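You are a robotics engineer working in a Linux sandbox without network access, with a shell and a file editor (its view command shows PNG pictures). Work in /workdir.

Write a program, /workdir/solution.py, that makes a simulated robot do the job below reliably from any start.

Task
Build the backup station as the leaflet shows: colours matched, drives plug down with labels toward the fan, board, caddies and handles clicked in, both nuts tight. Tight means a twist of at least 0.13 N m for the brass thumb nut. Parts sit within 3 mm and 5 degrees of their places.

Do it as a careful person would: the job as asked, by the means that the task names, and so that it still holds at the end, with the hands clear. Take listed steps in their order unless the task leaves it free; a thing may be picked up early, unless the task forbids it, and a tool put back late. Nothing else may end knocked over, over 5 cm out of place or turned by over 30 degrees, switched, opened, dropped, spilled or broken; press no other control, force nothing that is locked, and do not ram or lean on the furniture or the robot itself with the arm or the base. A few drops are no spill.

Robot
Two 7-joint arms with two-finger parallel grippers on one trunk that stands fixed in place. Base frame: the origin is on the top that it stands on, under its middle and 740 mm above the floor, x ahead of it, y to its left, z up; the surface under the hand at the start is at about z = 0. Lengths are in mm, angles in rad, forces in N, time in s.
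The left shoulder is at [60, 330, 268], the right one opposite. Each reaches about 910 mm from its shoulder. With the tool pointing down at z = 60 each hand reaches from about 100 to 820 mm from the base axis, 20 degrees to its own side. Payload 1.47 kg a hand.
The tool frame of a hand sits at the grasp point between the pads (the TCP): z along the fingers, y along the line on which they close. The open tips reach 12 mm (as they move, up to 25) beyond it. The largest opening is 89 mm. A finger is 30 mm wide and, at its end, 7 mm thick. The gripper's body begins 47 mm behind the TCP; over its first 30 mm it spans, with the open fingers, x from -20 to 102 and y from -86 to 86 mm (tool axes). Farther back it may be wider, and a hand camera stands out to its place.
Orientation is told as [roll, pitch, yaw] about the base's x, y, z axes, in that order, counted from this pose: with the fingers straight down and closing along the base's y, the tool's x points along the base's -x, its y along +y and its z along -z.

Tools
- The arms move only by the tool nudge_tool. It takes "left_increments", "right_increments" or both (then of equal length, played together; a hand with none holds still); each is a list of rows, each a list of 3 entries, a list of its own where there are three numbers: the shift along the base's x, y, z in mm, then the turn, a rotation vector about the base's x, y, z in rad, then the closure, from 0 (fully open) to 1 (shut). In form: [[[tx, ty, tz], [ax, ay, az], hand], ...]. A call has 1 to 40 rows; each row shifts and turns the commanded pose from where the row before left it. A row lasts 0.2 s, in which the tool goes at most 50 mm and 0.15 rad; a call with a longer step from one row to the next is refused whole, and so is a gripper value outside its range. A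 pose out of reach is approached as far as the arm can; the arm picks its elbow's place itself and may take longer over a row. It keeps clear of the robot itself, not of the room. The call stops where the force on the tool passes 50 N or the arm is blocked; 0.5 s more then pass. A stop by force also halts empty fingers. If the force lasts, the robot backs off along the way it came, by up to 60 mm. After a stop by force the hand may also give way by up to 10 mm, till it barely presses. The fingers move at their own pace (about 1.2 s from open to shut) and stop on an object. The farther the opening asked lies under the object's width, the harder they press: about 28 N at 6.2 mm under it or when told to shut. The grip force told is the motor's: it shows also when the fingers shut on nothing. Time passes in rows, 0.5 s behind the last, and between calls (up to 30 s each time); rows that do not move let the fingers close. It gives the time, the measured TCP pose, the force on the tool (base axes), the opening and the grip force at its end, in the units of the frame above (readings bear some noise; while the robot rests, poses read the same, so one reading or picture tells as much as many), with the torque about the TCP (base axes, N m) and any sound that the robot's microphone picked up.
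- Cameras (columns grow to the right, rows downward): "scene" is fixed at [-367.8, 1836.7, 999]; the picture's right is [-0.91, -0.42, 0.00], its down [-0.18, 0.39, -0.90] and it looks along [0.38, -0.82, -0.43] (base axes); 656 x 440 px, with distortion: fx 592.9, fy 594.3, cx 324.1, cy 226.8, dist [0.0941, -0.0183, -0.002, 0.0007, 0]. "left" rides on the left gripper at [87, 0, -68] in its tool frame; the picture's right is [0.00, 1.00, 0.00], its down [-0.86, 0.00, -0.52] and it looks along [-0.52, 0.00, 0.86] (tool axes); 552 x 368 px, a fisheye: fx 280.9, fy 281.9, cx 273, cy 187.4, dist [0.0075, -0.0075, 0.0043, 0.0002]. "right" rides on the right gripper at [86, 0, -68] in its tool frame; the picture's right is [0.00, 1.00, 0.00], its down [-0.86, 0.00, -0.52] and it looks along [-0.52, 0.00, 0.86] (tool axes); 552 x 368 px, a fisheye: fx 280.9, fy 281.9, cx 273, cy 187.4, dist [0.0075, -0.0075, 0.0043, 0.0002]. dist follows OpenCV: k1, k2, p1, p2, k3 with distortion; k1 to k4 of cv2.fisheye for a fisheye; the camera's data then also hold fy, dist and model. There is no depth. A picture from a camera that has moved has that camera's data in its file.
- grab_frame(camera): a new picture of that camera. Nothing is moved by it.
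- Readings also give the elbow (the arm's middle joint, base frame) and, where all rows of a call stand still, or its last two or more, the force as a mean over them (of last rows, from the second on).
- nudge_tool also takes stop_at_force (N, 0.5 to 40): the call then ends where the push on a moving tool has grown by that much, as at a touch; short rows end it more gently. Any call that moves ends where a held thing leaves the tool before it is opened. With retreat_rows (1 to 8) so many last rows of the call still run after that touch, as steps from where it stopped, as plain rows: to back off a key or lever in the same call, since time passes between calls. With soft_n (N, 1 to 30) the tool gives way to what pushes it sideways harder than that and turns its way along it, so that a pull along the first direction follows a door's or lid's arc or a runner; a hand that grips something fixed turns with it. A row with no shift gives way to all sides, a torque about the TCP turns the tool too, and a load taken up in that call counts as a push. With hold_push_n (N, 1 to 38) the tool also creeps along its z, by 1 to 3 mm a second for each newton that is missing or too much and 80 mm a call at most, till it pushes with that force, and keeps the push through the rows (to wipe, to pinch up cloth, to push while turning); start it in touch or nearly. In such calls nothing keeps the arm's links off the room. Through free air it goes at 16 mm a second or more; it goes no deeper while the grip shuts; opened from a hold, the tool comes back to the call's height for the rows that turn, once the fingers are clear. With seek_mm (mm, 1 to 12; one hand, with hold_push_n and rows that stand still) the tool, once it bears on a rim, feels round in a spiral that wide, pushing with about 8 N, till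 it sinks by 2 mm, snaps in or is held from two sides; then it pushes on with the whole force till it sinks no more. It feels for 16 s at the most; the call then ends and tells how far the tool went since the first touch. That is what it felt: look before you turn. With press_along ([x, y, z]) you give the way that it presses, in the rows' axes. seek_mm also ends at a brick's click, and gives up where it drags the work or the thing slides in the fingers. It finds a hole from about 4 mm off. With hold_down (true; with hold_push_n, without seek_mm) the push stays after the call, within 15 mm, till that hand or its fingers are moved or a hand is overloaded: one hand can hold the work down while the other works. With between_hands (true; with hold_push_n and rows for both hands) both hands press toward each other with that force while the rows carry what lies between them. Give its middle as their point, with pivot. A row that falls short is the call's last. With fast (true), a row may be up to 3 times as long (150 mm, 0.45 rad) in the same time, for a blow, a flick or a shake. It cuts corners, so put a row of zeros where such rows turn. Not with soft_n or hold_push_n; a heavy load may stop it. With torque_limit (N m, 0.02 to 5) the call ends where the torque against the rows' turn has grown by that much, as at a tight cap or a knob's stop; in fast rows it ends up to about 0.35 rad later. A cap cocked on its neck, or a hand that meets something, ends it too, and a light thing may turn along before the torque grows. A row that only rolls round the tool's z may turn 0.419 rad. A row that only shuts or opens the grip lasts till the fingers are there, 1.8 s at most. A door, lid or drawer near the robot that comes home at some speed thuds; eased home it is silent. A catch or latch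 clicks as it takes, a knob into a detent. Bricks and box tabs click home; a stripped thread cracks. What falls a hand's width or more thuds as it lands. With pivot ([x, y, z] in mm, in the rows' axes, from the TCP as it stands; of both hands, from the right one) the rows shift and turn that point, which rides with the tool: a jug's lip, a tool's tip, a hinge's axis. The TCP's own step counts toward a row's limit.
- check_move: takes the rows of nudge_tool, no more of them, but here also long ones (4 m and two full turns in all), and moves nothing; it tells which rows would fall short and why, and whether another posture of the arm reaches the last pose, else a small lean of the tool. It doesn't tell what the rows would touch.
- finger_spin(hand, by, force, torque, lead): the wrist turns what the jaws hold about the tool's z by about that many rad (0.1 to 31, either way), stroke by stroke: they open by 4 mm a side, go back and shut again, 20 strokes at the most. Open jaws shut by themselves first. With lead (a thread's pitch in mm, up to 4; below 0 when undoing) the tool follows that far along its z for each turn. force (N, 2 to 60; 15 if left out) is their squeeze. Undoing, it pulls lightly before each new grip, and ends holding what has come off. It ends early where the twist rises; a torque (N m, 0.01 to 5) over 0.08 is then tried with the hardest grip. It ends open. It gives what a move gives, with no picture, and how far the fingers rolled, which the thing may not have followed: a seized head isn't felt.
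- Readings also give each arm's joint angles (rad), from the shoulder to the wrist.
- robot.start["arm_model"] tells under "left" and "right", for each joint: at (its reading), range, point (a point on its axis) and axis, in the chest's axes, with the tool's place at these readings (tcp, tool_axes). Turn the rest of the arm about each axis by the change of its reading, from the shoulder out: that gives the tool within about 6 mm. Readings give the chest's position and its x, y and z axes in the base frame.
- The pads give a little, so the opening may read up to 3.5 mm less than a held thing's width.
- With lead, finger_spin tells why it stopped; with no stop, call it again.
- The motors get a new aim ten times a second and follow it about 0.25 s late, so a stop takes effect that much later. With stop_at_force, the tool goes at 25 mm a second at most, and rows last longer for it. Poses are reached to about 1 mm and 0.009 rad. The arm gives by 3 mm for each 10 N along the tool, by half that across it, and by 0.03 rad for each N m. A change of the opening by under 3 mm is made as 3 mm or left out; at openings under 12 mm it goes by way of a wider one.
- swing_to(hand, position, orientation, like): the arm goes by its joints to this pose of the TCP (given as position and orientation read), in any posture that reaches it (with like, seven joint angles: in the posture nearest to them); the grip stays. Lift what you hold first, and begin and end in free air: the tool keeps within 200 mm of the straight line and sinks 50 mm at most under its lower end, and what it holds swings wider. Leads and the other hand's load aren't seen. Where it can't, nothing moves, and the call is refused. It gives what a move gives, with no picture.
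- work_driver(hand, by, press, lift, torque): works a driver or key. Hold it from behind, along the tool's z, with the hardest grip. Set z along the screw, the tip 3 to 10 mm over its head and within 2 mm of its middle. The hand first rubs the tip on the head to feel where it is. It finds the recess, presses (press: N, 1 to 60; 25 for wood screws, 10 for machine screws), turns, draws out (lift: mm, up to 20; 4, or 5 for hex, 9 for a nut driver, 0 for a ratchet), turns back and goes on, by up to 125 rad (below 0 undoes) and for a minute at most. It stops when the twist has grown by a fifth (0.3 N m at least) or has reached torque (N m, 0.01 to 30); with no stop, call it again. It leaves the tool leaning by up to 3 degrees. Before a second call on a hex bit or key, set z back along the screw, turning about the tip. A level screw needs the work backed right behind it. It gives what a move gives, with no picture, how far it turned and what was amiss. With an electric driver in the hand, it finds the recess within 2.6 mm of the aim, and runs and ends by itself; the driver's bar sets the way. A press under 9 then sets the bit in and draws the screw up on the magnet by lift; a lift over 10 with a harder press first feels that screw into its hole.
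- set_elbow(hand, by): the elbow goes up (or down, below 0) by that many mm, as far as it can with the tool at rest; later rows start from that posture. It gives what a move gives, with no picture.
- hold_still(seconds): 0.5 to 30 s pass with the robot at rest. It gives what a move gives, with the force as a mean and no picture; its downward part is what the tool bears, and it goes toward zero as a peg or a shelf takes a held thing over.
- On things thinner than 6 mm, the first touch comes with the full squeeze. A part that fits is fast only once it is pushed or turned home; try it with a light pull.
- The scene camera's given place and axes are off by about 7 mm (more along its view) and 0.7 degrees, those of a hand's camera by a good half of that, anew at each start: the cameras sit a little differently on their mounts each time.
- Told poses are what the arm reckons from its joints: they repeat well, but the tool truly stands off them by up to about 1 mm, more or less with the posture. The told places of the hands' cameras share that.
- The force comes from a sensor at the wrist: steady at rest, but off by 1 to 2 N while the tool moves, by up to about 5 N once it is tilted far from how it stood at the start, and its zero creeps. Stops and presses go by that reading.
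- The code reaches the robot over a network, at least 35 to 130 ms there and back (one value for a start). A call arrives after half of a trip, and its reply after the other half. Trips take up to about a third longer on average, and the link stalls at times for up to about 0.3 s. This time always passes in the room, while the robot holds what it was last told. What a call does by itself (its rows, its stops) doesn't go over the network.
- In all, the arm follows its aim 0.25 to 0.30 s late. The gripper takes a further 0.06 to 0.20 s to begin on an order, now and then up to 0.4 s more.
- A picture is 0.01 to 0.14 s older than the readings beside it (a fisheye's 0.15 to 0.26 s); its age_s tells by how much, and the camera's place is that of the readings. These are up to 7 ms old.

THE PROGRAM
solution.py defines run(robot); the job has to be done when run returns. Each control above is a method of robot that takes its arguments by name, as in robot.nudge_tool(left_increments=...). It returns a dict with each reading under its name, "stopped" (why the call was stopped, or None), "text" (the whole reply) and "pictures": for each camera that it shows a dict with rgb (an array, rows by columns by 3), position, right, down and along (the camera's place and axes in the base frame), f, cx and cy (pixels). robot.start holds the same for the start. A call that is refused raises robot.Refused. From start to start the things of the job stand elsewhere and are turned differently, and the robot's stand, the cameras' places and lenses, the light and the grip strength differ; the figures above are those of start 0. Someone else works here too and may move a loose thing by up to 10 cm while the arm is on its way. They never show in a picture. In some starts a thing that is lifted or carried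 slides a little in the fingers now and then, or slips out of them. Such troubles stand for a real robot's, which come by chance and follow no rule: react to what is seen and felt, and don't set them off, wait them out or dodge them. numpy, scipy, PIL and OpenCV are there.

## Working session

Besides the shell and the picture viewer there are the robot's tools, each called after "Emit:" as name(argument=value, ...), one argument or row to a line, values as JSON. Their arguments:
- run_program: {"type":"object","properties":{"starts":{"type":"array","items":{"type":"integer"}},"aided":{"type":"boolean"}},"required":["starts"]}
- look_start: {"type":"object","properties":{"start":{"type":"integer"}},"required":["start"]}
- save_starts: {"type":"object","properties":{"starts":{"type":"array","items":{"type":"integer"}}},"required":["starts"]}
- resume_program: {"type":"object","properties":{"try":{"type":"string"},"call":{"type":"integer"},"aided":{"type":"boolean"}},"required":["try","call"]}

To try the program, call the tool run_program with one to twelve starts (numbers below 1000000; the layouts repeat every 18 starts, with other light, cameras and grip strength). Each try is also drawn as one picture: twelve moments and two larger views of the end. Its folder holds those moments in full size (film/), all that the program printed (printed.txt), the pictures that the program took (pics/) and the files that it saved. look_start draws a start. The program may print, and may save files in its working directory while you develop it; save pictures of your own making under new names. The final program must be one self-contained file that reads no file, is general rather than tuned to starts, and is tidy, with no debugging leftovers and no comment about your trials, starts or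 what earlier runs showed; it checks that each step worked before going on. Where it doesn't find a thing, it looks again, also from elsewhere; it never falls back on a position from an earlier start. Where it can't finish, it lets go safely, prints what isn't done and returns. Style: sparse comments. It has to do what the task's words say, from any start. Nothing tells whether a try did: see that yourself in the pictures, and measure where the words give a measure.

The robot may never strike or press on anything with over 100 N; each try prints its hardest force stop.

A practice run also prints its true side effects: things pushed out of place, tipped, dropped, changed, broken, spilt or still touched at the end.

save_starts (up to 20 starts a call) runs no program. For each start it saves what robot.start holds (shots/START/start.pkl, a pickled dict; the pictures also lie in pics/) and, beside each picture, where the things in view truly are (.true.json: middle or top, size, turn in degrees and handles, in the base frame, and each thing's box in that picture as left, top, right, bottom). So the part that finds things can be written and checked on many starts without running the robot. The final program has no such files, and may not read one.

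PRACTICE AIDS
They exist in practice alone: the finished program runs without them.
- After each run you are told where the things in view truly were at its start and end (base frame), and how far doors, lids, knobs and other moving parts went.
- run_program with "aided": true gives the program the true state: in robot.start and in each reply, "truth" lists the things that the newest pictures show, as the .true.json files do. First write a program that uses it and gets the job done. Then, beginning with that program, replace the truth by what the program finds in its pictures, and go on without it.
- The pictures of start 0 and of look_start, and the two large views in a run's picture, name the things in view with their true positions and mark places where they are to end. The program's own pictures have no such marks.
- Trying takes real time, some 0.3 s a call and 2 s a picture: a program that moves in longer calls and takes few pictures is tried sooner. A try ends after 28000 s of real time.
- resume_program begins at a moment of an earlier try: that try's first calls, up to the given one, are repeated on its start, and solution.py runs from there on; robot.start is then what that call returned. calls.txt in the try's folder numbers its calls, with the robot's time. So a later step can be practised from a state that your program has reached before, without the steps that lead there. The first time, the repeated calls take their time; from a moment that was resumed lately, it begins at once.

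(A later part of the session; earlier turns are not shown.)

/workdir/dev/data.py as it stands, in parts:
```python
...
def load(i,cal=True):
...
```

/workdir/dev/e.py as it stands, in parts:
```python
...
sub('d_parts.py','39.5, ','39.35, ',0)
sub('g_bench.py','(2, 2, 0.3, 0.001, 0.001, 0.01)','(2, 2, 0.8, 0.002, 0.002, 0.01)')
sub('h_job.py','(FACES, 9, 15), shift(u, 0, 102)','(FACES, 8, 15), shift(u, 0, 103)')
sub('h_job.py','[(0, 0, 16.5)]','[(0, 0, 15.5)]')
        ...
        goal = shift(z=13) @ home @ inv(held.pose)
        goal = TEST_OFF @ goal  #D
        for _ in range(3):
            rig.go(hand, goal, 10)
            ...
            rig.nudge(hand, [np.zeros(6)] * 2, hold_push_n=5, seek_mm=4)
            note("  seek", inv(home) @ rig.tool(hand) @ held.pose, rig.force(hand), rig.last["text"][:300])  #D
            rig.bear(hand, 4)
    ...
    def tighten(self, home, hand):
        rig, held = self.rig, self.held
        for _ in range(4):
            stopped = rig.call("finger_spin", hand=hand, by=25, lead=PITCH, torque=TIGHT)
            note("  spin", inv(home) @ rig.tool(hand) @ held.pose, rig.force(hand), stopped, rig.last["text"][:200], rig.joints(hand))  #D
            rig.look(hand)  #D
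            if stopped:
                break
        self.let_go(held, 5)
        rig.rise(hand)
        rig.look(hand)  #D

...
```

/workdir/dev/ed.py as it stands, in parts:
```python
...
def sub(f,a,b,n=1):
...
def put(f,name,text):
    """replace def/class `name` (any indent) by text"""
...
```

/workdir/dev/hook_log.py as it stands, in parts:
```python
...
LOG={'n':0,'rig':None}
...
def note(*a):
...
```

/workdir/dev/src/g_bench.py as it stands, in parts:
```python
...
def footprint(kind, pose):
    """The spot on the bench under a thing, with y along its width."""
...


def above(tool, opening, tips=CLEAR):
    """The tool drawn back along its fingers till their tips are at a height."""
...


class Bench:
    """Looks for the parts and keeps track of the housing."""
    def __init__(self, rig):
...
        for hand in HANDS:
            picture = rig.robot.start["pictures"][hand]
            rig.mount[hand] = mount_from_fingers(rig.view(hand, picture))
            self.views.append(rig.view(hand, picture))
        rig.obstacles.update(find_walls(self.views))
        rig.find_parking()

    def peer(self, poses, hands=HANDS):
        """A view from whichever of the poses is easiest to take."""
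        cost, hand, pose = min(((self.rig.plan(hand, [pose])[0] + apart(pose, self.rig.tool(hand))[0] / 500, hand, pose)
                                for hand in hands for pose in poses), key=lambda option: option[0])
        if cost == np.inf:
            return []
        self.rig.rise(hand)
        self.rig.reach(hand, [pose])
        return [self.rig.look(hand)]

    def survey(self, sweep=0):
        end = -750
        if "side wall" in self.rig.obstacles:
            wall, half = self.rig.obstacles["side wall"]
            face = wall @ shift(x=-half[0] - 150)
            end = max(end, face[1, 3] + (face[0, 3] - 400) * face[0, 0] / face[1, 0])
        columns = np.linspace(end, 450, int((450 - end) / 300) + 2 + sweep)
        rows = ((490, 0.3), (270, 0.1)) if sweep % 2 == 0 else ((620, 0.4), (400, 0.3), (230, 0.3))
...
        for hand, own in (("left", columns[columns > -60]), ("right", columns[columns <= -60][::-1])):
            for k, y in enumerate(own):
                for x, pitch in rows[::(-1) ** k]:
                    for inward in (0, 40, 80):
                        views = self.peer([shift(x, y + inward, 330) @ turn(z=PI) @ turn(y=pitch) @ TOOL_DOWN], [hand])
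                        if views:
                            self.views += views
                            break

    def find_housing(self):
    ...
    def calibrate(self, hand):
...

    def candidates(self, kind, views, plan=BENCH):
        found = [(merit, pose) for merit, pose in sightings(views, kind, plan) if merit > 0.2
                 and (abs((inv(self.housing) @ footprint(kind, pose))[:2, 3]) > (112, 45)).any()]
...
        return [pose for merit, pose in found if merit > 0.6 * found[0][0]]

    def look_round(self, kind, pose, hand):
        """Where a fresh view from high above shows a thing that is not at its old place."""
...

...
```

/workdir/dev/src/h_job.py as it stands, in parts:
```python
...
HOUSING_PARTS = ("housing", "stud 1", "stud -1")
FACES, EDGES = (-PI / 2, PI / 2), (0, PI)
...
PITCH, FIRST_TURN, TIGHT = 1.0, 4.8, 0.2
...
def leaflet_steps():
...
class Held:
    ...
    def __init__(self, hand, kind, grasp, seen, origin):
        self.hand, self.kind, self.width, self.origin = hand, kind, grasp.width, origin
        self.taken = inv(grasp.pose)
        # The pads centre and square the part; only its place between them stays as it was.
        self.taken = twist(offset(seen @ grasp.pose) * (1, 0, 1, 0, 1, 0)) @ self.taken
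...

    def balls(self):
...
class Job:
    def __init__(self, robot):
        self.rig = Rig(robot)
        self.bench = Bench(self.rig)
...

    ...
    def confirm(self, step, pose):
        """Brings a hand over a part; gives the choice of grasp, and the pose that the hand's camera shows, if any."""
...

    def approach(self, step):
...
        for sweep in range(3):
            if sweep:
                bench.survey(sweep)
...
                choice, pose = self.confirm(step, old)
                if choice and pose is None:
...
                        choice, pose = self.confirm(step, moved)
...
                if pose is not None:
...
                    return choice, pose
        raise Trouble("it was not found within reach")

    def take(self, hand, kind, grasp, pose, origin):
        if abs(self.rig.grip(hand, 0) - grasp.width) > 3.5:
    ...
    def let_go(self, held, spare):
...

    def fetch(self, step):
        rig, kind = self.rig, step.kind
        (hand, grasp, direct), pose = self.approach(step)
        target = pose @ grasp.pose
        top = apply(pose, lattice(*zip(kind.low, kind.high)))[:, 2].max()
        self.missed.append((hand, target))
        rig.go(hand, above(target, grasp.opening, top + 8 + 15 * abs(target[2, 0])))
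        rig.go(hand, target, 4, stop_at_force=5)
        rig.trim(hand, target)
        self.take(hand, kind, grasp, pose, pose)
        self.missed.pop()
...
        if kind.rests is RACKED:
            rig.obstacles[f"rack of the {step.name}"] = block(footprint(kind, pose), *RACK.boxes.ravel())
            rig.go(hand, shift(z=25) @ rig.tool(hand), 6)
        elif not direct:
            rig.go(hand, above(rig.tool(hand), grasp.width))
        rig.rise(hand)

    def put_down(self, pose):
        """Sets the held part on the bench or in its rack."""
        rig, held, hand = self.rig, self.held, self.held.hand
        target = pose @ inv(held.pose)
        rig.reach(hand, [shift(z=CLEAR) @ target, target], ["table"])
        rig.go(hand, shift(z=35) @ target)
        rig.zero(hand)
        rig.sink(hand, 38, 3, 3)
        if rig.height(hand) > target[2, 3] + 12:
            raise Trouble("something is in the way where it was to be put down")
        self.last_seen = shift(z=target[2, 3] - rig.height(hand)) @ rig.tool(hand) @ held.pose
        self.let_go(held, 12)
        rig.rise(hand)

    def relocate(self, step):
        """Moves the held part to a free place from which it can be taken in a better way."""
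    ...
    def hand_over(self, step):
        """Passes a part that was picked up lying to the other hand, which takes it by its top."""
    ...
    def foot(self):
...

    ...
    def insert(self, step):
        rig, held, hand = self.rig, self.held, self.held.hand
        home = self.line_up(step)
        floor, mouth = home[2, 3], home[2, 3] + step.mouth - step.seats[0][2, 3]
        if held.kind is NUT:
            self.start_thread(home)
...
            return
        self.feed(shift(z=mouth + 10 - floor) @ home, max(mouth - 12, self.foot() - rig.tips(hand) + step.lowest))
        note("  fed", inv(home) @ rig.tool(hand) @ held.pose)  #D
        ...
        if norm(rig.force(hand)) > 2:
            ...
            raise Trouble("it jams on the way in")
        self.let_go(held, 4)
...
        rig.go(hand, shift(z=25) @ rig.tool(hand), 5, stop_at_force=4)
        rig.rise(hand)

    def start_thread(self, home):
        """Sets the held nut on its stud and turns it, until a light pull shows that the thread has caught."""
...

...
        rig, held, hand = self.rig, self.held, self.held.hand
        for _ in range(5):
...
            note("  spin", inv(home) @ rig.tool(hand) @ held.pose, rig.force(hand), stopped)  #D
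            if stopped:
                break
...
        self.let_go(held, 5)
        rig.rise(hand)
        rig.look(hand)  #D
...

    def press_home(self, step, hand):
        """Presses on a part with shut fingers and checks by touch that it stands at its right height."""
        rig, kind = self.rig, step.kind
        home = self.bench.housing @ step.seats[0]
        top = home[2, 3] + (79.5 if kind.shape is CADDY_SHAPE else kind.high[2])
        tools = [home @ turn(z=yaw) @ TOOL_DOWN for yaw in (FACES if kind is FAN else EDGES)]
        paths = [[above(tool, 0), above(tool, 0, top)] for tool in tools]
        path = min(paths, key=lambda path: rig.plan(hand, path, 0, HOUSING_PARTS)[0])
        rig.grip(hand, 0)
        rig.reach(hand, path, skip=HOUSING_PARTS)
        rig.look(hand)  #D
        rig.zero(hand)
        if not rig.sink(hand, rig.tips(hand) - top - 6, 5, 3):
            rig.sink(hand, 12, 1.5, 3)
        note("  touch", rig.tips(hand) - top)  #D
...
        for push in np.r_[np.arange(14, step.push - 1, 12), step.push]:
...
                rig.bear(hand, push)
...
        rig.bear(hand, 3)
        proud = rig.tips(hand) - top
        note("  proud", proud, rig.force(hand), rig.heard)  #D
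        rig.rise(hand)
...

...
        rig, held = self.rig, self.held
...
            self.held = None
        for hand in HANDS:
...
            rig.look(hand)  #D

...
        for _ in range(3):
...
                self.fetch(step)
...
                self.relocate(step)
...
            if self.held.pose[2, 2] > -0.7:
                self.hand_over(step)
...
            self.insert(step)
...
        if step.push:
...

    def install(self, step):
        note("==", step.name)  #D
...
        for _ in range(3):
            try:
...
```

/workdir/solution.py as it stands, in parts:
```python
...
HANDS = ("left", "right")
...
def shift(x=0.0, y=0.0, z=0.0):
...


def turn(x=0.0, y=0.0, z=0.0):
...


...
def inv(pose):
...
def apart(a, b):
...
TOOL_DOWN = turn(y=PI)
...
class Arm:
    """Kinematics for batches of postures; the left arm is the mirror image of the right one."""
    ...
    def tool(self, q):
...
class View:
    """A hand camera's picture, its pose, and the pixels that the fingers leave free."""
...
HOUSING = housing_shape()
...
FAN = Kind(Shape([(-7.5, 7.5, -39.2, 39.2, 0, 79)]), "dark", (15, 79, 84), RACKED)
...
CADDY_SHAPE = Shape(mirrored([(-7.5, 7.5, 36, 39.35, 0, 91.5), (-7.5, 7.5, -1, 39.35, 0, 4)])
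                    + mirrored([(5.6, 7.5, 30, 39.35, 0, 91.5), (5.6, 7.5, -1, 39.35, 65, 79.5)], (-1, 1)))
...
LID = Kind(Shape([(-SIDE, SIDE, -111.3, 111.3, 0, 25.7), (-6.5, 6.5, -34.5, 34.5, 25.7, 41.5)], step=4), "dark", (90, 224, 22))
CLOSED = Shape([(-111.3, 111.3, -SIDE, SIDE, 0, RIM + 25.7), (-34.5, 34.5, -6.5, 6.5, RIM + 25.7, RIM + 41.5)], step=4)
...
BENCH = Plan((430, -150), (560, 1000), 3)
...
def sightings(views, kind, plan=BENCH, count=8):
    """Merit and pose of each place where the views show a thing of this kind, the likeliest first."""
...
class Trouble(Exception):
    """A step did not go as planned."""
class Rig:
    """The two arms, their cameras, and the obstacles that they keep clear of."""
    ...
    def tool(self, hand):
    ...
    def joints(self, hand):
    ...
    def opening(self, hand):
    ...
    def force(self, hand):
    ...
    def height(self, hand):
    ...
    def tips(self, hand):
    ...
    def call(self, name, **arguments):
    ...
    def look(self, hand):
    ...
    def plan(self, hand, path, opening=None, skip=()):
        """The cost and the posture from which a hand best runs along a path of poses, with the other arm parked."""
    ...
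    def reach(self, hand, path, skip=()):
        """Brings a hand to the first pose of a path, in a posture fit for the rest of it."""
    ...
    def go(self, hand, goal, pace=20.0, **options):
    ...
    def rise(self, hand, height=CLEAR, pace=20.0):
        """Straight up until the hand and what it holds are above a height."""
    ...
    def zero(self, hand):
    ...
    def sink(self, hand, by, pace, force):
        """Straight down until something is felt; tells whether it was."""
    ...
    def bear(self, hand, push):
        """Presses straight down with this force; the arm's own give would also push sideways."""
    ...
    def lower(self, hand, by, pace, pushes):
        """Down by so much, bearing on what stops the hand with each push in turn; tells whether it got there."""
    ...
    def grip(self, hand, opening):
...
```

```bash
cd /workdir/dev; cat src/c_view.py; cat data.py ed.py
```

```text
# ---------------------------------------------------------------- pictures

TABLE_RGB = np.array([0.31, 0.44, 0.45], np.float32)
# hue, saturation and value ranges once a picture is balanced on the table's colour
TINTS = {
    "table": ((166, 200), (0.2, 0.62), (0.14, 0.75)),
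    "red": ((342, 371), (0.42, 1), (0.1, 9)),
    "yellow": ((43, 72), (0.42, 1), (0.14, 9)),
    "green": ((95, 152), (0.3, 1), (0.1, 9)),
    "blue": ((205, 240), (0.36, 1), (0.1, 9)),
    "wood": ((16, 42), (0.25, 0.85), (0.2, 9)),
    "brass": ((25, 70), (0.3, 1), (0.12, 9)),
    "white": ((0, 360), (0, 0.2), (0.5, 9)),
    "dark": ((0, 360), (0, 0.25), (0, 0.36)),
    "dim": ((0, 360), (0, 1), (0, 0.2)),
}


def reading_pose(reply, hand):
    roll, pitch, yaw = reply[hand + "_orientation"]
    return shift(*reply[hand + "_position"]) @ turn(z=yaw) @ turn(y=pitch) @ turn(x=roll) @ TOOL_DOWN


def picture_pose(picture):
    pose = shift(*picture["position"])
    u, _, v = np.linalg.svd(np.array([picture["right"], picture["down"], picture["along"]], float).T)
    pose[:3, :3] = u @ v
    return pose


def lookup(image, pixels, how=cv2.INTER_LINEAR):
    flat = pixels.reshape(-1, 2).astype(np.float32)
    padded = np.pad(flat, ((0, 1024 - len(flat) % 1024), (0, 0))).reshape(-1, 1024, 2)
    values = cv2.remap(image, padded, None, how).reshape((-1,) + image.shape[2:])
    return values[:len(flat)].reshape(pixels.shape[:-1] + image.shape[2:])


class View:
    """A hand camera's picture, its pose, and the pixels that the fingers leave free."""

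    def __init__(self, picture, hand, tool, mount, opening):
        self.hand, self.tool, self.pose, self.opening = hand, tool, tool @ mount, opening
        self.focal = np.array([picture["f"], picture["fy"]])
        self.centre = np.array([picture["cx"], picture["cy"]])
        self.dist = picture["dist"]
        rgb = cv2.GaussianBlur(np.asarray(picture["rgb"], np.float32) / 255, (0, 0), 0.6)
        self.free = self.free_pixels(rgb.shape[:2])
        hue, sat, val = cv2.split(cv2.cvtColor(rgb, cv2.COLOR_RGB2HSV))
        table = (abs(hue - 170) < 28) & (sat > 0.16) & (sat < 0.5) & (val > 0.15) & (self.free > 0)
        if table.sum() > 300:
            table &= val >= np.percentile(val[table], 40)
            rgb *= TABLE_RGB / np.median(rgb[table], 0)
        self.rgb, self.hsv = rgb, cv2.cvtColor(rgb, cv2.COLOR_RGB2HSV)
        self.masks = {}

    @property
    def eye(self):
        return self.pose[:3, 3]

    def free_pixels(self, size):
        free = np.zeros(size, np.float32)
        cv2.circle(free[2:-2, 2:-2], (int(self.centre[0]), int(self.centre[1])), int(1.03 * self.focal[0]), 1, -1)
        half, tip = self.opening / 2, tip_reach(self.opening)
        for side in (-1, 1):
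            knuckle = [(3, -40), (15, -40), (36, -57), (36, -75), (-half / 2, -75)]
            for width, outline in ((17, lattice((-1, 8), (1, -40))), (10, lattice((0, 14), (-8, -45))), (17, knuckle)):
                corners = [(x, side * (half + y), tip + z) for x in (-width, width) for y, z in outline]
                cv2.fillConvexPoly(free, cv2.convexHull(self.project(apply(self.tool, corners)).astype(np.int32)), 0)
        free[int(self.project(apply(self.tool, [(20, 0, -42)]))[0, 1]):] = 0
        return free

    def project(self, points):
        local = (points - self.eye) @ self.pose[:3, :3]
        radius = np.hypot(local[..., 0], local[..., 1]) + 1e-9
        angle = np.arctan2(radius, local[..., 2])
        bent = angle * np.polyval([*self.dist[3::-1], 1], np.minimum(angle, 1.3) ** 2)
        return local[..., :2] * (bent / radius)[..., None] * self.focal + self.centre

    def mask(self, tint):
        if tint not in self.masks:
            (h0, h1), (s0, s1), (v0, v1) = TINTS[tint]
            hue, sat, val = cv2.split(self.hsv)
            hit = ((hue - h0) % 360 <= h1 - h0) & (sat >= s0) & (sat <= s1) & (val >= v0) & (val <= v1)
            self.masks[tint] = hit * self.free
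        return self.masks[tint]


def tint_share(views, tint, points):
    """For each point, how many views show the tint there and how many see the place at all."""
    hits = seen = 0
    for view in views:
        pixels = view.project(points)
        hits = hits + lookup(view.mask(tint), pixels)
        seen = seen + lookup(view.free, pixels)
    return hits, seen


class Plan:
    """A level grid of points."""

    def __init__(self, centre, half, step):
        self.step = step
        self.xy = np.stack(np.meshgrid(span(half[0], step), span(half[1], step), indexing="ij"), -1) + centre[:2]

    def at(self, z):
        return np.dstack([self.xy, np.full(self.xy.shape[:2], float(z))])

    def morph(self, mask, kind, size):
        kernel = cv2.getStructuringElement(cv2.MORPH_ELLIPSE, (int(size / self.step) | 1,) * 2)
        return cv2.morphologyEx(mask.astype(np.uint8), kind, kernel) > 0

# ---------------------------------------------------------------- edge models

def ring(u0, u1, v0, v1, z):
    corners = [(u0, v0, z), (u1, v0, z), (u1, v1, z), (u0, v1, z)]
    return list(zip(corners, corners[1:] + corners[:1]))


def box_lines(u0, u1, v0, v1, z0, z1):
    posts = [((u, v, z0), (u, v, z1)) for u in (u0, u1) for v in (v0, v1)]
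    return ring(u0, u1, v0, v1, z0) + ring(u0, u1, v0, v1, z1) + posts


class Shape:
    """A rigid thing as boxes and as points along its edges."""

    def __init__(self, boxes, lines=None, marks=(), step=2.5):
        self.boxes = np.sort(np.array(boxes, float).reshape(-1, 3, 2))
        points, tangents = self.sample([line for box in boxes for line in box_lines(*box)] if lines is None else lines, step)
        if lines is None:
            probes = points[:, None] + 0.1 * lattice(*[(-1, 1)] * 3)
            filled = ((probes[..., None, :] > self.boxes[..., 0]) & (probes[..., None, :] < self.boxes[..., 1])).all(-1)
            convex = filled.any(-1).sum(-1) <= 2
            points, tangents = points[convex], tangents[convex]
        if marks:
            points, tangents = map(np.vstack, zip((points, tangents), self.sample(marks, step / 3)))
        self.points, self.tangents = points, tangents

    @staticmethod
    def sample(lines, step):
        points, tangents = [], []
        for a, b in np.array(lines, float):
            count = int(max(1, norm(b - a) / step, min(8, 2 * norm(b - a))))
            points.append(a + np.outer((np.arange(count) + 0.5) / count, b - a))
            tangents.append(np.tile(unit(b - a), (count, 1)))
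        return np.vstack(points), np.vstack(tangents)

    def moved(self, pose):
        """The same shape after a shift and quarter turns."""
        other = copy.copy(self)
        other.points, other.tangents = apply(pose, self.points), self.tangents @ pose[:3, :3].T
        other.boxes = np.sort(np.swapaxes(apply(pose, np.swapaxes(self.boxes, 1, 2)), 1, 2))
        return other

    def hides(self, pose, eye, points, grow=-0.25):
        eye = apply(inv(pose), [eye])[0]
        rays = (apply(inv(pose), points) - eye)[:, None] + 1e-7
        near, far = (self.boxes[..., 0] - grow - eye) / rays, (self.boxes[..., 1] + grow - eye) / rays
        enter, leave = np.minimum(near, far).max(2), np.maximum(near, far).min(2)
        return ((enter < leave) & (enter < 1) & (leave > 0)).any(1)

    def visible(self, view, pose, blockers=()):
        """The edge points that the view should show, their pixels, and the edges' normals there."""
        points = apply(pose, self.points)
        pixels = view.project(points)
        along = view.project(apply(pose, self.points + 0.5 * self.tangents)) - pixels
        shown = (lookup(view.free, pixels) > 0.99) & (norm(along) > 0.12) & ~self.hides(pose, view.eye, points)
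        for shape, place in blockers:
            shown &= ~shape.hides(place, view.eye, points, 1.0)
        return self.points[shown], pixels[shown], unit(along[shown])[:, ::-1] * (1, -1)


def find_edges(view, pixels, normals, reach):
    """The likeliest edge along each normal: how far off it lies and how clear it is (0 to 1)."""
    steps = span(reach + 1, 0.25)
    line = pixels[:, None] + normals[:, None] * steps[:, None]
    across = normals[:, None, ::-1] * (1, -1)
    light = abs(sum(lookup(view.rgb, line + k * across, cv2.INTER_CUBIC) for k in (-1, 0, 1)) / 3) ** 2
    slope, steps = norm(light[:, 4:] - light[:, :-4]), steps[2:-2]
    shade = np.sqrt(light)
    clarity = np.minimum(norm(shade[:, 4:] - shade[:, :-4]) / (0.035 + 0.13 * norm(shade[:, 2:-2])), 1)
    peak = (slope[:, 1:-1] >= slope[:, :-2]) & (slope[:, 1:-1] > slope[:, 2:])
    merit = peak * (clarity * np.exp(-(steps / reach) ** 2))[:, 1:-1]
    row, best = np.arange(len(pixels)), merit.argmax(1) + 1
    a, b, c = slope[row, best - 1], slope[row, best], slope[row, best + 1]
    found = steps[best] + np.clip(0.125 * (a - c) / np.minimum(a - 2 * b + c, -1e-9), -0.2, 0.2)
    return found, np.clip(1.25 * clarity[row, best] - 0.25, 0, 1) * peak.any(1)


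def adjust(scene, spread, reaches):
    """Tunes numbers till the shapes lie on the edges in their views.

    scene(numbers) lists (view, shape, pose, blockers); spread is the doubt in each number.
    Returns the numbers and the share of the edges that the pictures bear out."""
    spread = np.asarray(spread, float)
    amount, share, eye = np.zeros(len(spread)), 0.0, np.eye(len(spread))
    for reach in reaches:
        probes = [scene(spread * (amount + 0.01 * row)) for row in eye]
        slopes, errors, weights = [], [], []
        for k, (view, shape, pose, blockers) in enumerate(scene(spread * amount)):
            points, pixels, normals = shape.visible(view, pose, blockers)
            if len(points):
                moved = view.project(apply(np.array([probe[k][2] for probe in probes]), points))
                slopes.append(((moved - pixels) * normals).sum(-1).T / 0.01)
                found, clarity = find_edges(view, pixels, normals, reach)
                errors.append(found)
                weights.append(clarity)
        if sum(map(len, errors)) < 12:
            return 0 * spread, 0.0
        slopes, errors, weights = map(np.concatenate, (slopes, errors, weights))
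        step = 0 * amount
        for _ in range(6):
            trust = weights / (1 + ((errors - slopes @ step) / (0.25 * reach)) ** 2)
            step = np.linalg.solve(slopes.T * trust @ slopes + 0.7 * eye, slopes.T @ (trust * errors) - 0.7 * amount)
        amount += step
        share = np.mean(np.minimum(2 * weights, 1) * (abs(errors - slopes @ step) < 0.8))
    return spread * amount, share


def fit(views, shape, pose, spread, reaches=(4, 3, 2, 1.5, 1.5), blockers=()):
    step, share = adjust(lambda step: [(view, shape, pose @ twist(step), blockers) for view in views], spread, reaches)
    return pose @ twist(step), share


def contrast(view, pixels, others):
    one, other = lookup(view.rgb, pixels), lookup(view.rgb, others)
    return norm(one - other) / (0.08 + 0.15 * norm(one + other))


def search(views, shape, pose, steps, width, blockers=(), keep=1):
    """Of the given steps away from a pose, the poses whose edges lie on the most contrast."""
    trials, merit = pose @ twists(steps), np.zeros(len(steps))
    for view in views:
        points, _, normals = shape.visible(view, pose, blockers)
        thin = len(points) // 150 + 1
        pixels, normals = view.project(apply(trials, points[::thin])), width * normals[::thin]
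        merit += (np.tanh(contrast(view, pixels + normals, pixels - normals)) * lookup(view.free, pixels)).sum(1) * thin
    best = []
    for _ in range(keep):
        best.append(merit.argmax())
        merit[norm((steps - steps[best[-1]]) * (1, 1, 1, 30, 30, 30)) < 4] = -1
    return trials[best]


def locate(views, shape, pose, steps, spread, width=2.0, blockers=(), keep=3):
    fits = [fit(views, shape, trial, spread, blockers=blockers)
            for trial in search(views, shape, pose, steps, width, blockers, keep)]
    return max(fits, key=lambda found: found[1])
import lib,pickle,time,json,glob
from lib import save,grid,up
from sol import *
import sol
STARTS=[0,3,7,9,12,13,16,17]
def truth(i):
    o={}
    for c in ('scene','left','right'):
        t=json.load(open(f'/workdir/shots/{i%18}/pics/000_{c}.true.json'))
        for x in (t if isinstance(t,list) else t['things']): o[x['name'],tuple(x['centre'])]=x
    return list(o.values())
def tpose(x,z=0): return shift(*x['centre'][:2],z)@turn(z=np.radians(x['yaw']))
def get(i,n): return [x for x in truth(i) if x['name']==n]
def load(i,cal=True):
    S=pickle.load(open(f'/workdir/runs/007_start{i}/shots.pkl','rb')); M={}; H=tpose(get(i,'backup station housing')[0]); info={}
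    def mk(s,m):
        v=View(s[2],s[1],reading_pose(s[3],s[1]),m,s[3][s[1]+'_opening']); v.tag=s[0]; v.hand=s[1]; return v
    for s in S[:2]:
        h=s[1]; M[h]=mount_from_fingers(mk(s,inv(reading_pose(s[3],h))@picture_pose(s[2])))
        vs=[mk(x,M[h]) for x in S if x[:2]==('cal',h)]
        if vs and cal: m,hh,sh=mount_from_housing(vs,H); info[h]=(M[h],m,hh,sh,H); M[h]=m
    return [mk(s,M[s[1]]) for s in S],info
def img(v,g=0.75): return (255*np.clip(v.rgb if hasattr(v,'rgb') else v,0,1)**g).astype(np.uint8)
def draw(v,items,k=3,crop=True,pad=15,size=None,g=0.6,box=None):
    im=up(img(v,g),k); al=[]
    for n,it in enumerate(items):
        uv=(it[0].visible(v,*it[1:])[1]+.5)*k-.5; al.append(uv)
        for u in uv.round().astype(int): im[u[1]:u[1]+2,u[0]:u[0]+2]=[(255,0,255),(0,255,255),(255,128,0)][n%3]
    if box is not None: im=im[box[1]*k:box[3]*k,box[0]*k:box[2]*k]
    elif crop and len(al[0]):
        al=al[0] if crop==1 else np.vstack(al); a=np.maximum(al.min(0)-pad*k,0).astype(int); b=(al.max(0)+pad*k).astype(int); im=im[a[1]:b[1],a[0]:b[0]]
    if size: f=size/max(im.shape); im=cv2.resize(im,None,fx=f,fy=f,interpolation=cv2.INTER_AREA)
    return np.ascontiguousarray(im)
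def mv(m): return np.r_[m[:3,3],lib.logm(m[:3,:3]@lib.CAMR.T)*1000]
def off(p): return (offset(p)*[1,1,1,1e3,1e3,1e3]).round(1)
PAL=dict(table=(0,70,70),dark=(60,0,60),white=(255,255,255),wood=(160,90,20),red=(255,0,0),yellow=(255,255,0),green=(0,255,0),blue=(60,60,255))
def classes(v):
    o=np.full(v.rgb.shape,120,np.uint8)*(v.free[...,None]>0)
    for k,c in PAL.items(): o[v.mask(k)>0]=c
    return o.astype(np.uint8)
def load8(run='008_start0',i=0):
    M={h:x[1] for h,x in load(i)[1].items()}; V=[]
    for f in sorted(glob.glob(f'/workdir/runs/{run}/shot???.pkl')):
        s=pickle.load(open(f,'rb')); v=View(s[2],s[1],reading_pose(s[3],s[1]),M[s[1]],s[3][s[1]+'_opening']); v.tag=s[0]; v.hand=s[1]; v.last=s[3]; v.truth=s[4]; V.append(v)
    return V
def plane(v,pose,axes,r0,r1,res=0.2,g=0.55,gridstep=10):
    a=np.arange(*r0,res); b=np.arange(*r1,res)[::-1]; P=np.zeros((len(b),len(a),3)); P[...,axes[0]]=a[None]; P[...,axes[1]]=b[:,None]
    im=img(lookup(v.rgb,v.project(apply(pose,P)),cv2.INTER_CUBIC),g)
    for k in np.nonzero(abs((a+res/2)%gridstep)<res*.99)[0]: im[::4,k]=[255,0,255] if abs(a[k])>1 else [255,255,0]
    for k in np.nonzero(abs((b+res/2)%gridstep)<res*.99)[0]: im[k,::4]=[255,0,255] if abs(b[k])>1 else [255,255,0]
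    return im
class Run:
    def __init__(s,run):
        s.raw=[]; f=open(glob.glob(f'/workdir/runs/{run}')[0]+'/views.pkl','rb')
        while 1:
            try: s.raw.append(pickle.load(f))
            except EOFError: break
    def __getitem__(s,k):
        h,p,T,M,o,x=s.raw[k]; p=dict(p); p['rgb']=cv2.imdecode(p['rgb'],1); v=View(p,h,T,M,o); v.extra=x; return v
import re
def inhand(run):
    """(step name, [view numbers]) of in-hand looks"""
    out=[]
    for l in open(glob.glob(f'/workdir/runs/{run}')[0]+'/log.txt'):
        if ' == ' in l: out.append((l.split('== ')[1].strip(),[]))
        if ' in hand ' in l: out[-1][1].append(int(re.search(r' p(\d+) ',l)[1]))
    return [o for o in out if o[1]]
STEPS={s.name:s for s in leaflet_steps()}
def hcat(ims):
    h=max(i.shape[0] for i in ims); return np.hstack([np.pad(i,((0,h-i.shape[0]),(0,2),(0,0))) for i in ims])
import re
def sub(f,a,b,n=1):
    p='/workdir/dev/src/'+f; s=open(p).read(); assert s.count(a)>=1,('missing',a); assert n==0 or s.count(a)==n,('count',s.count(a),a); open(p,'w').write(s.replace(a,b))
def put(f,name,text):
    """replace def/class `name` (any indent) by text"""
    p='/workdir/dev/src/'+f; s=open(p).read(); m=list(re.finditer(r'^( *)(def|class) '+name+r'\b',s,re.M)); assert len(m)==1,(name,len(m)); m=m[0]; ind=len(m[1])
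    e=re.compile(r'\n+(?= {0,%d}[^ \n])'%ind).search(s,m.end()); e=e.start() if e else len(s.rstrip())
    open(p,'w').write(s[:m.start()]+text.strip('\n')+s[e:] if text.strip() else s[:m.start()]+s[e:].lstrip('\n'))
```

```bash
cd /workdir/dev; cat > /tmp/e1.py <<'EOF'
from ed import *
put('g_bench.py','bounds','')
put('g_bench.py','candidates','''
    def candidates(self, kind, views, plan=BENCH):
        found = [(merit, pose) for merit, pose in sightings(views, kind, plan) if merit > 0.2
                 and (abs((inv(self.housing) @ footprint(kind, pose))[:2, 3]) > (112, 45)).any()]
        note("  candidates", [(merit, pose[:2, 3]) for merit, pose in found[:5]])  #D
        if views is self.views:
            found = [(merit, pose) for merit, pose in found if merit > 0.45 * found[0][0]
                     and all(apart(pose, old)[0] > 20 for old in self.emptied)]
        return [pose for merit, pose in found if merit > 0.6 * found[0][0]]
''')
sub('g_bench.py','self.rig, self.views, self.housing, self.shape = rig, [], None, HOUSING','self.rig, self.views, self.emptied, self.housing, self.shape = rig, [], [], None, HOUSING')
sub('g_bench.py','''        self.views = []
        for hand, own''','''        self.views, self.emptied = [], []
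        for hand, own''')
sub('h_job.py','self.emptied, self.missed, self.held, self.put_aside = [], [], None, None','self.missed, self.held, self.last_seen, self.placed_by = [], None, None, None')
put('h_job.py','approach','''
    def approach(self, step):
        bench = self.bench
        for sweep in range(3):
            if sweep:
                bench.survey(sweep)
            for old in [self.last_seen] * (self.last_seen is not None) + bench.candidates(step.kind, bench.views)[:3]:
                choice, pose = self.confirm(step, old)
                if choice and pose is None:
                    for moved in bench.look_round(step.kind, old, choice[0]):
                        choice, pose = self.confirm(step, moved)
                self.last_seen = pose
                if pose is not None:
                    bench.emptied += [old, pose]
                    return choice, pose
        raise Trouble("it was not found within reach")
''')
sub('h_job.py','self.put_aside = shift','self.last_seen = shift')
sub('h_job.py','''        self.pose = self.taken
''','''        self.pose, self.direct = self.taken, True
''')
sub('h_job.py','''        """Picks a part up; tells whether it is held in a way that leads to its seat."""
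''','')
sub('h_job.py','''        self.missed.pop()
''','''        self.missed.pop()
        self.held.direct = direct
''')
sub('h_job.py','''        rig.rise(hand)
        return direct
''','''        rig.rise(hand)
''')
sub('h_job.py','''            self.start_thread(home)
            return self.tighten(home, hand)
''','''            self.start_thread(home)
            self.tighten(home)
            return
''')
sub('h_job.py','''        self.let_go(held, 4)
        rig.go(hand, shift(z=25)''','''        self.let_go(held, 4)
        self.placed_by = hand
        rig.go(hand, shift(z=25)''')
put('h_job.py','tighten','''
    def tighten(self, home):
        rig, held, hand = self.rig, self.held, self.held.hand
        for _ in range(5):
            stopped = rig.call("finger_spin", hand=hand, by=25, lead=PITCH, torque=TIGHT) or ""
            note("  spin", inv(home) @ rig.tool(hand) @ held.pose, rig.force(hand), stopped, rig.last["text"][:200], rig.joints(hand))  #D
            if stopped:
                break
        gap = self.foot() - home[2, 3]
        self.let_go(held, 5)
        rig.rise(hand)
        rig.look(hand)  #D
        if "torque" not in stopped or gap > 2:
            raise Trouble("it did not come tight on the lid")
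''')
put('h_job.py','press_home','''
    def press_home(self, step, hand):
        """Presses on a part with shut fingers and checks by touch that it stands at its right height."""
        rig, kind = self.rig, step.kind
        home = self.bench.housing @ step.seats[0]
        top = home[2, 3] + (79.5 if kind.shape is CADDY_SHAPE else kind.high[2])
        tools = [home @ turn(z=yaw) @ TOOL_DOWN for yaw in (FACES if kind is FAN else EDGES)]
        paths = [[above(tool, 0), above(tool, 0, top)] for tool in tools]
        path = min(paths, key=lambda path: rig.plan(hand, path, 0, HOUSING_PARTS)[0])
        rig.grip(hand, 0)
        rig.reach(hand, path, skip=HOUSING_PARTS)
        rig.look(hand)  #D
        rig.zero(hand)
        if not rig.sink(hand, rig.tips(hand) - top - 6, 5, 3):
            rig.sink(hand, 12, 1.5, 3)
        note("  touch", rig.tips(hand) - top)  #D
        if rig.tips(hand) > top + 7:
            rig.lower(hand, rig.tips(hand) - top - 5, 2, (6, 10, 14))
        for push in np.r_[np.arange(14, step.push - 1, 12), step.push]:
            if -4 < rig.tips(hand) - top + rig.force(hand)[2] / 3 < 8 and "snap" not in rig.heard:
                rig.bear(hand, push)
                note("  push", push, rig.force(hand), rig.tips(hand) - top)  #D
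        rig.bear(hand, 3)
        proud = rig.tips(hand) - top
        note("  proud", proud, rig.force(hand), rig.heard)  #D
        rig.rise(hand)
        if abs(proud) > 3 or step.clicks and "snap" not in rig.heard:
            raise Trouble("it does not go home")
''')
put('h_job.py','install','''
    def recover(self):
        """Brings the hands back into free air after a trouble, and notes whether the part is still held."""
        rig, held = self.rig, self.held
        rig.call("hold_still", seconds=1.5)
        if held and abs(rig.opening(held.hand) - held.width) > 3.5:
            note("  lost", rig.opening(held.hand), rig.tool(held.hand) @ held.pose)  #D
            self.held = None
        for hand in HANDS:
            if not self.held or self.held.hand != hand:
                rig.load[hand] = np.zeros((0, 4))
            rig.rise(hand, pace=8)
            rig.look(hand)  #D

    def attempt(self, step):
        for _ in range(3):
            if not (self.held or self.placed_by):
                self.fetch(step)
            if self.held and not self.held.direct:
                self.relocate(step)
        if self.held:
            if self.held.pose[2, 2] > -0.7:
                self.hand_over(step)
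            self.rig.heard = ""
            self.insert(step)
        elif not self.placed_by:
            raise Trouble("it cannot be taken in a way that leads to its seat")
        if step.push:
            self.press_home(step, self.placed_by)
        if step.kind is LID:
            self.bench.shape = CLOSED

    def install(self, step):
        note("==", step.name)  #D
        self.missed, self.last_seen, self.placed_by, self.rig.refused = [], None, None, []
        for _ in range(3):
            try:
                return self.attempt(step)
            except Trouble as trouble:
                print(f"{step.name}: {trouble}; trying again")
                note("  TROUBLE", str(trouble)[:200])  #D
                self.recover()
        self.attempt(step)
''')
sub('h_job.py','''        goal = TEST_OFF @ goal  #D
''','')
sub('h_job.py',''', rig.last["text"][:300])''',')')
sub('h_job.py','''            rig.look(hand)  #D
            roll =''','''            roll =''')
sub('h_job.py',''', stopped, rig.last["text"][:200], rig.joints(hand))''',', stopped)')
EOF
./py /tmp/e1.py
cat > hook_a.py <<'EOF'
def run(robot):
    k0=0
    if RESUME:
        d,k0=RESUME; d='/workdir/runs/'+d; job=Job.__new__(Job); job.rig=r=Rig.__new__(Rig); job.bench=b=Bench.__new__(Bench)
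        rd,vs,b.housing,b.emptied,c=pickle.load(open(d+'/state%d.pkl'%k0,'rb')); r.__dict__.update(rd); r.robot=robot; r.last=robot.start; LOG['c']=c
        r.arms={h:Arm(rd['start'],h) for h in HANDS}; b.rig=r; job.held=None; b.shape=CLOSED if k0>15 else HOUSING; b.views=[]
        for x in vs: v=View.__new__(View); v.__dict__.update(x); v.rgb=v.rgb.astype(np.float32); v.free=v.free.astype(np.float32); v.hsv=cv2.cvtColor(v.rgb,cv2.COLOR_RGB2HSV); b.views.append(v)
    else:
        job=Job(robot); b=job.bench; job.rig.start={k:robot.start[k] for k in ('arm_model','chest position')}
    LOG['extra']=lambda:(b.housing,job.held and (job.held.taken,job.held.pose))
    try:
        if not RESUME:
            b.find_housing()
            for h in ('left','right'): b.calibrate(h)
        for k,s in list(enumerate(leaflet_steps()))[k0:]:
            vs=[dict(v.__dict__,rgb=v.rgb.astype(np.float16),free=v.free>0,hsv=0,masks={}) for v in b.views]
            pickle.dump(({k:v for k,v in job.rig.__dict__.items() if k not in ('robot','arms','last')},vs,b.housing,b.emptied,LOG['c']),open('state%d.pkl'%k,'wb'))
            job.install(s)
        note('ALL DONE')
    except Exception: note('FAILED',traceback.format_exc()[-700:])
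RESUME=None
EOF
./mk hook_log.py hook_a.py; python3 -m pyflakes ../solution.py 2>&1 | head; python3 -c "import ast;ast.parse(open('/workdir/solution.py').read())"; df -h /workdir | tail -1; du -sh /workdir/runs
```

```text
python3.13: No module named pyflakes
/dev/vda        252G  2.4G   79G   3% /
744M	/workdir/runs
```

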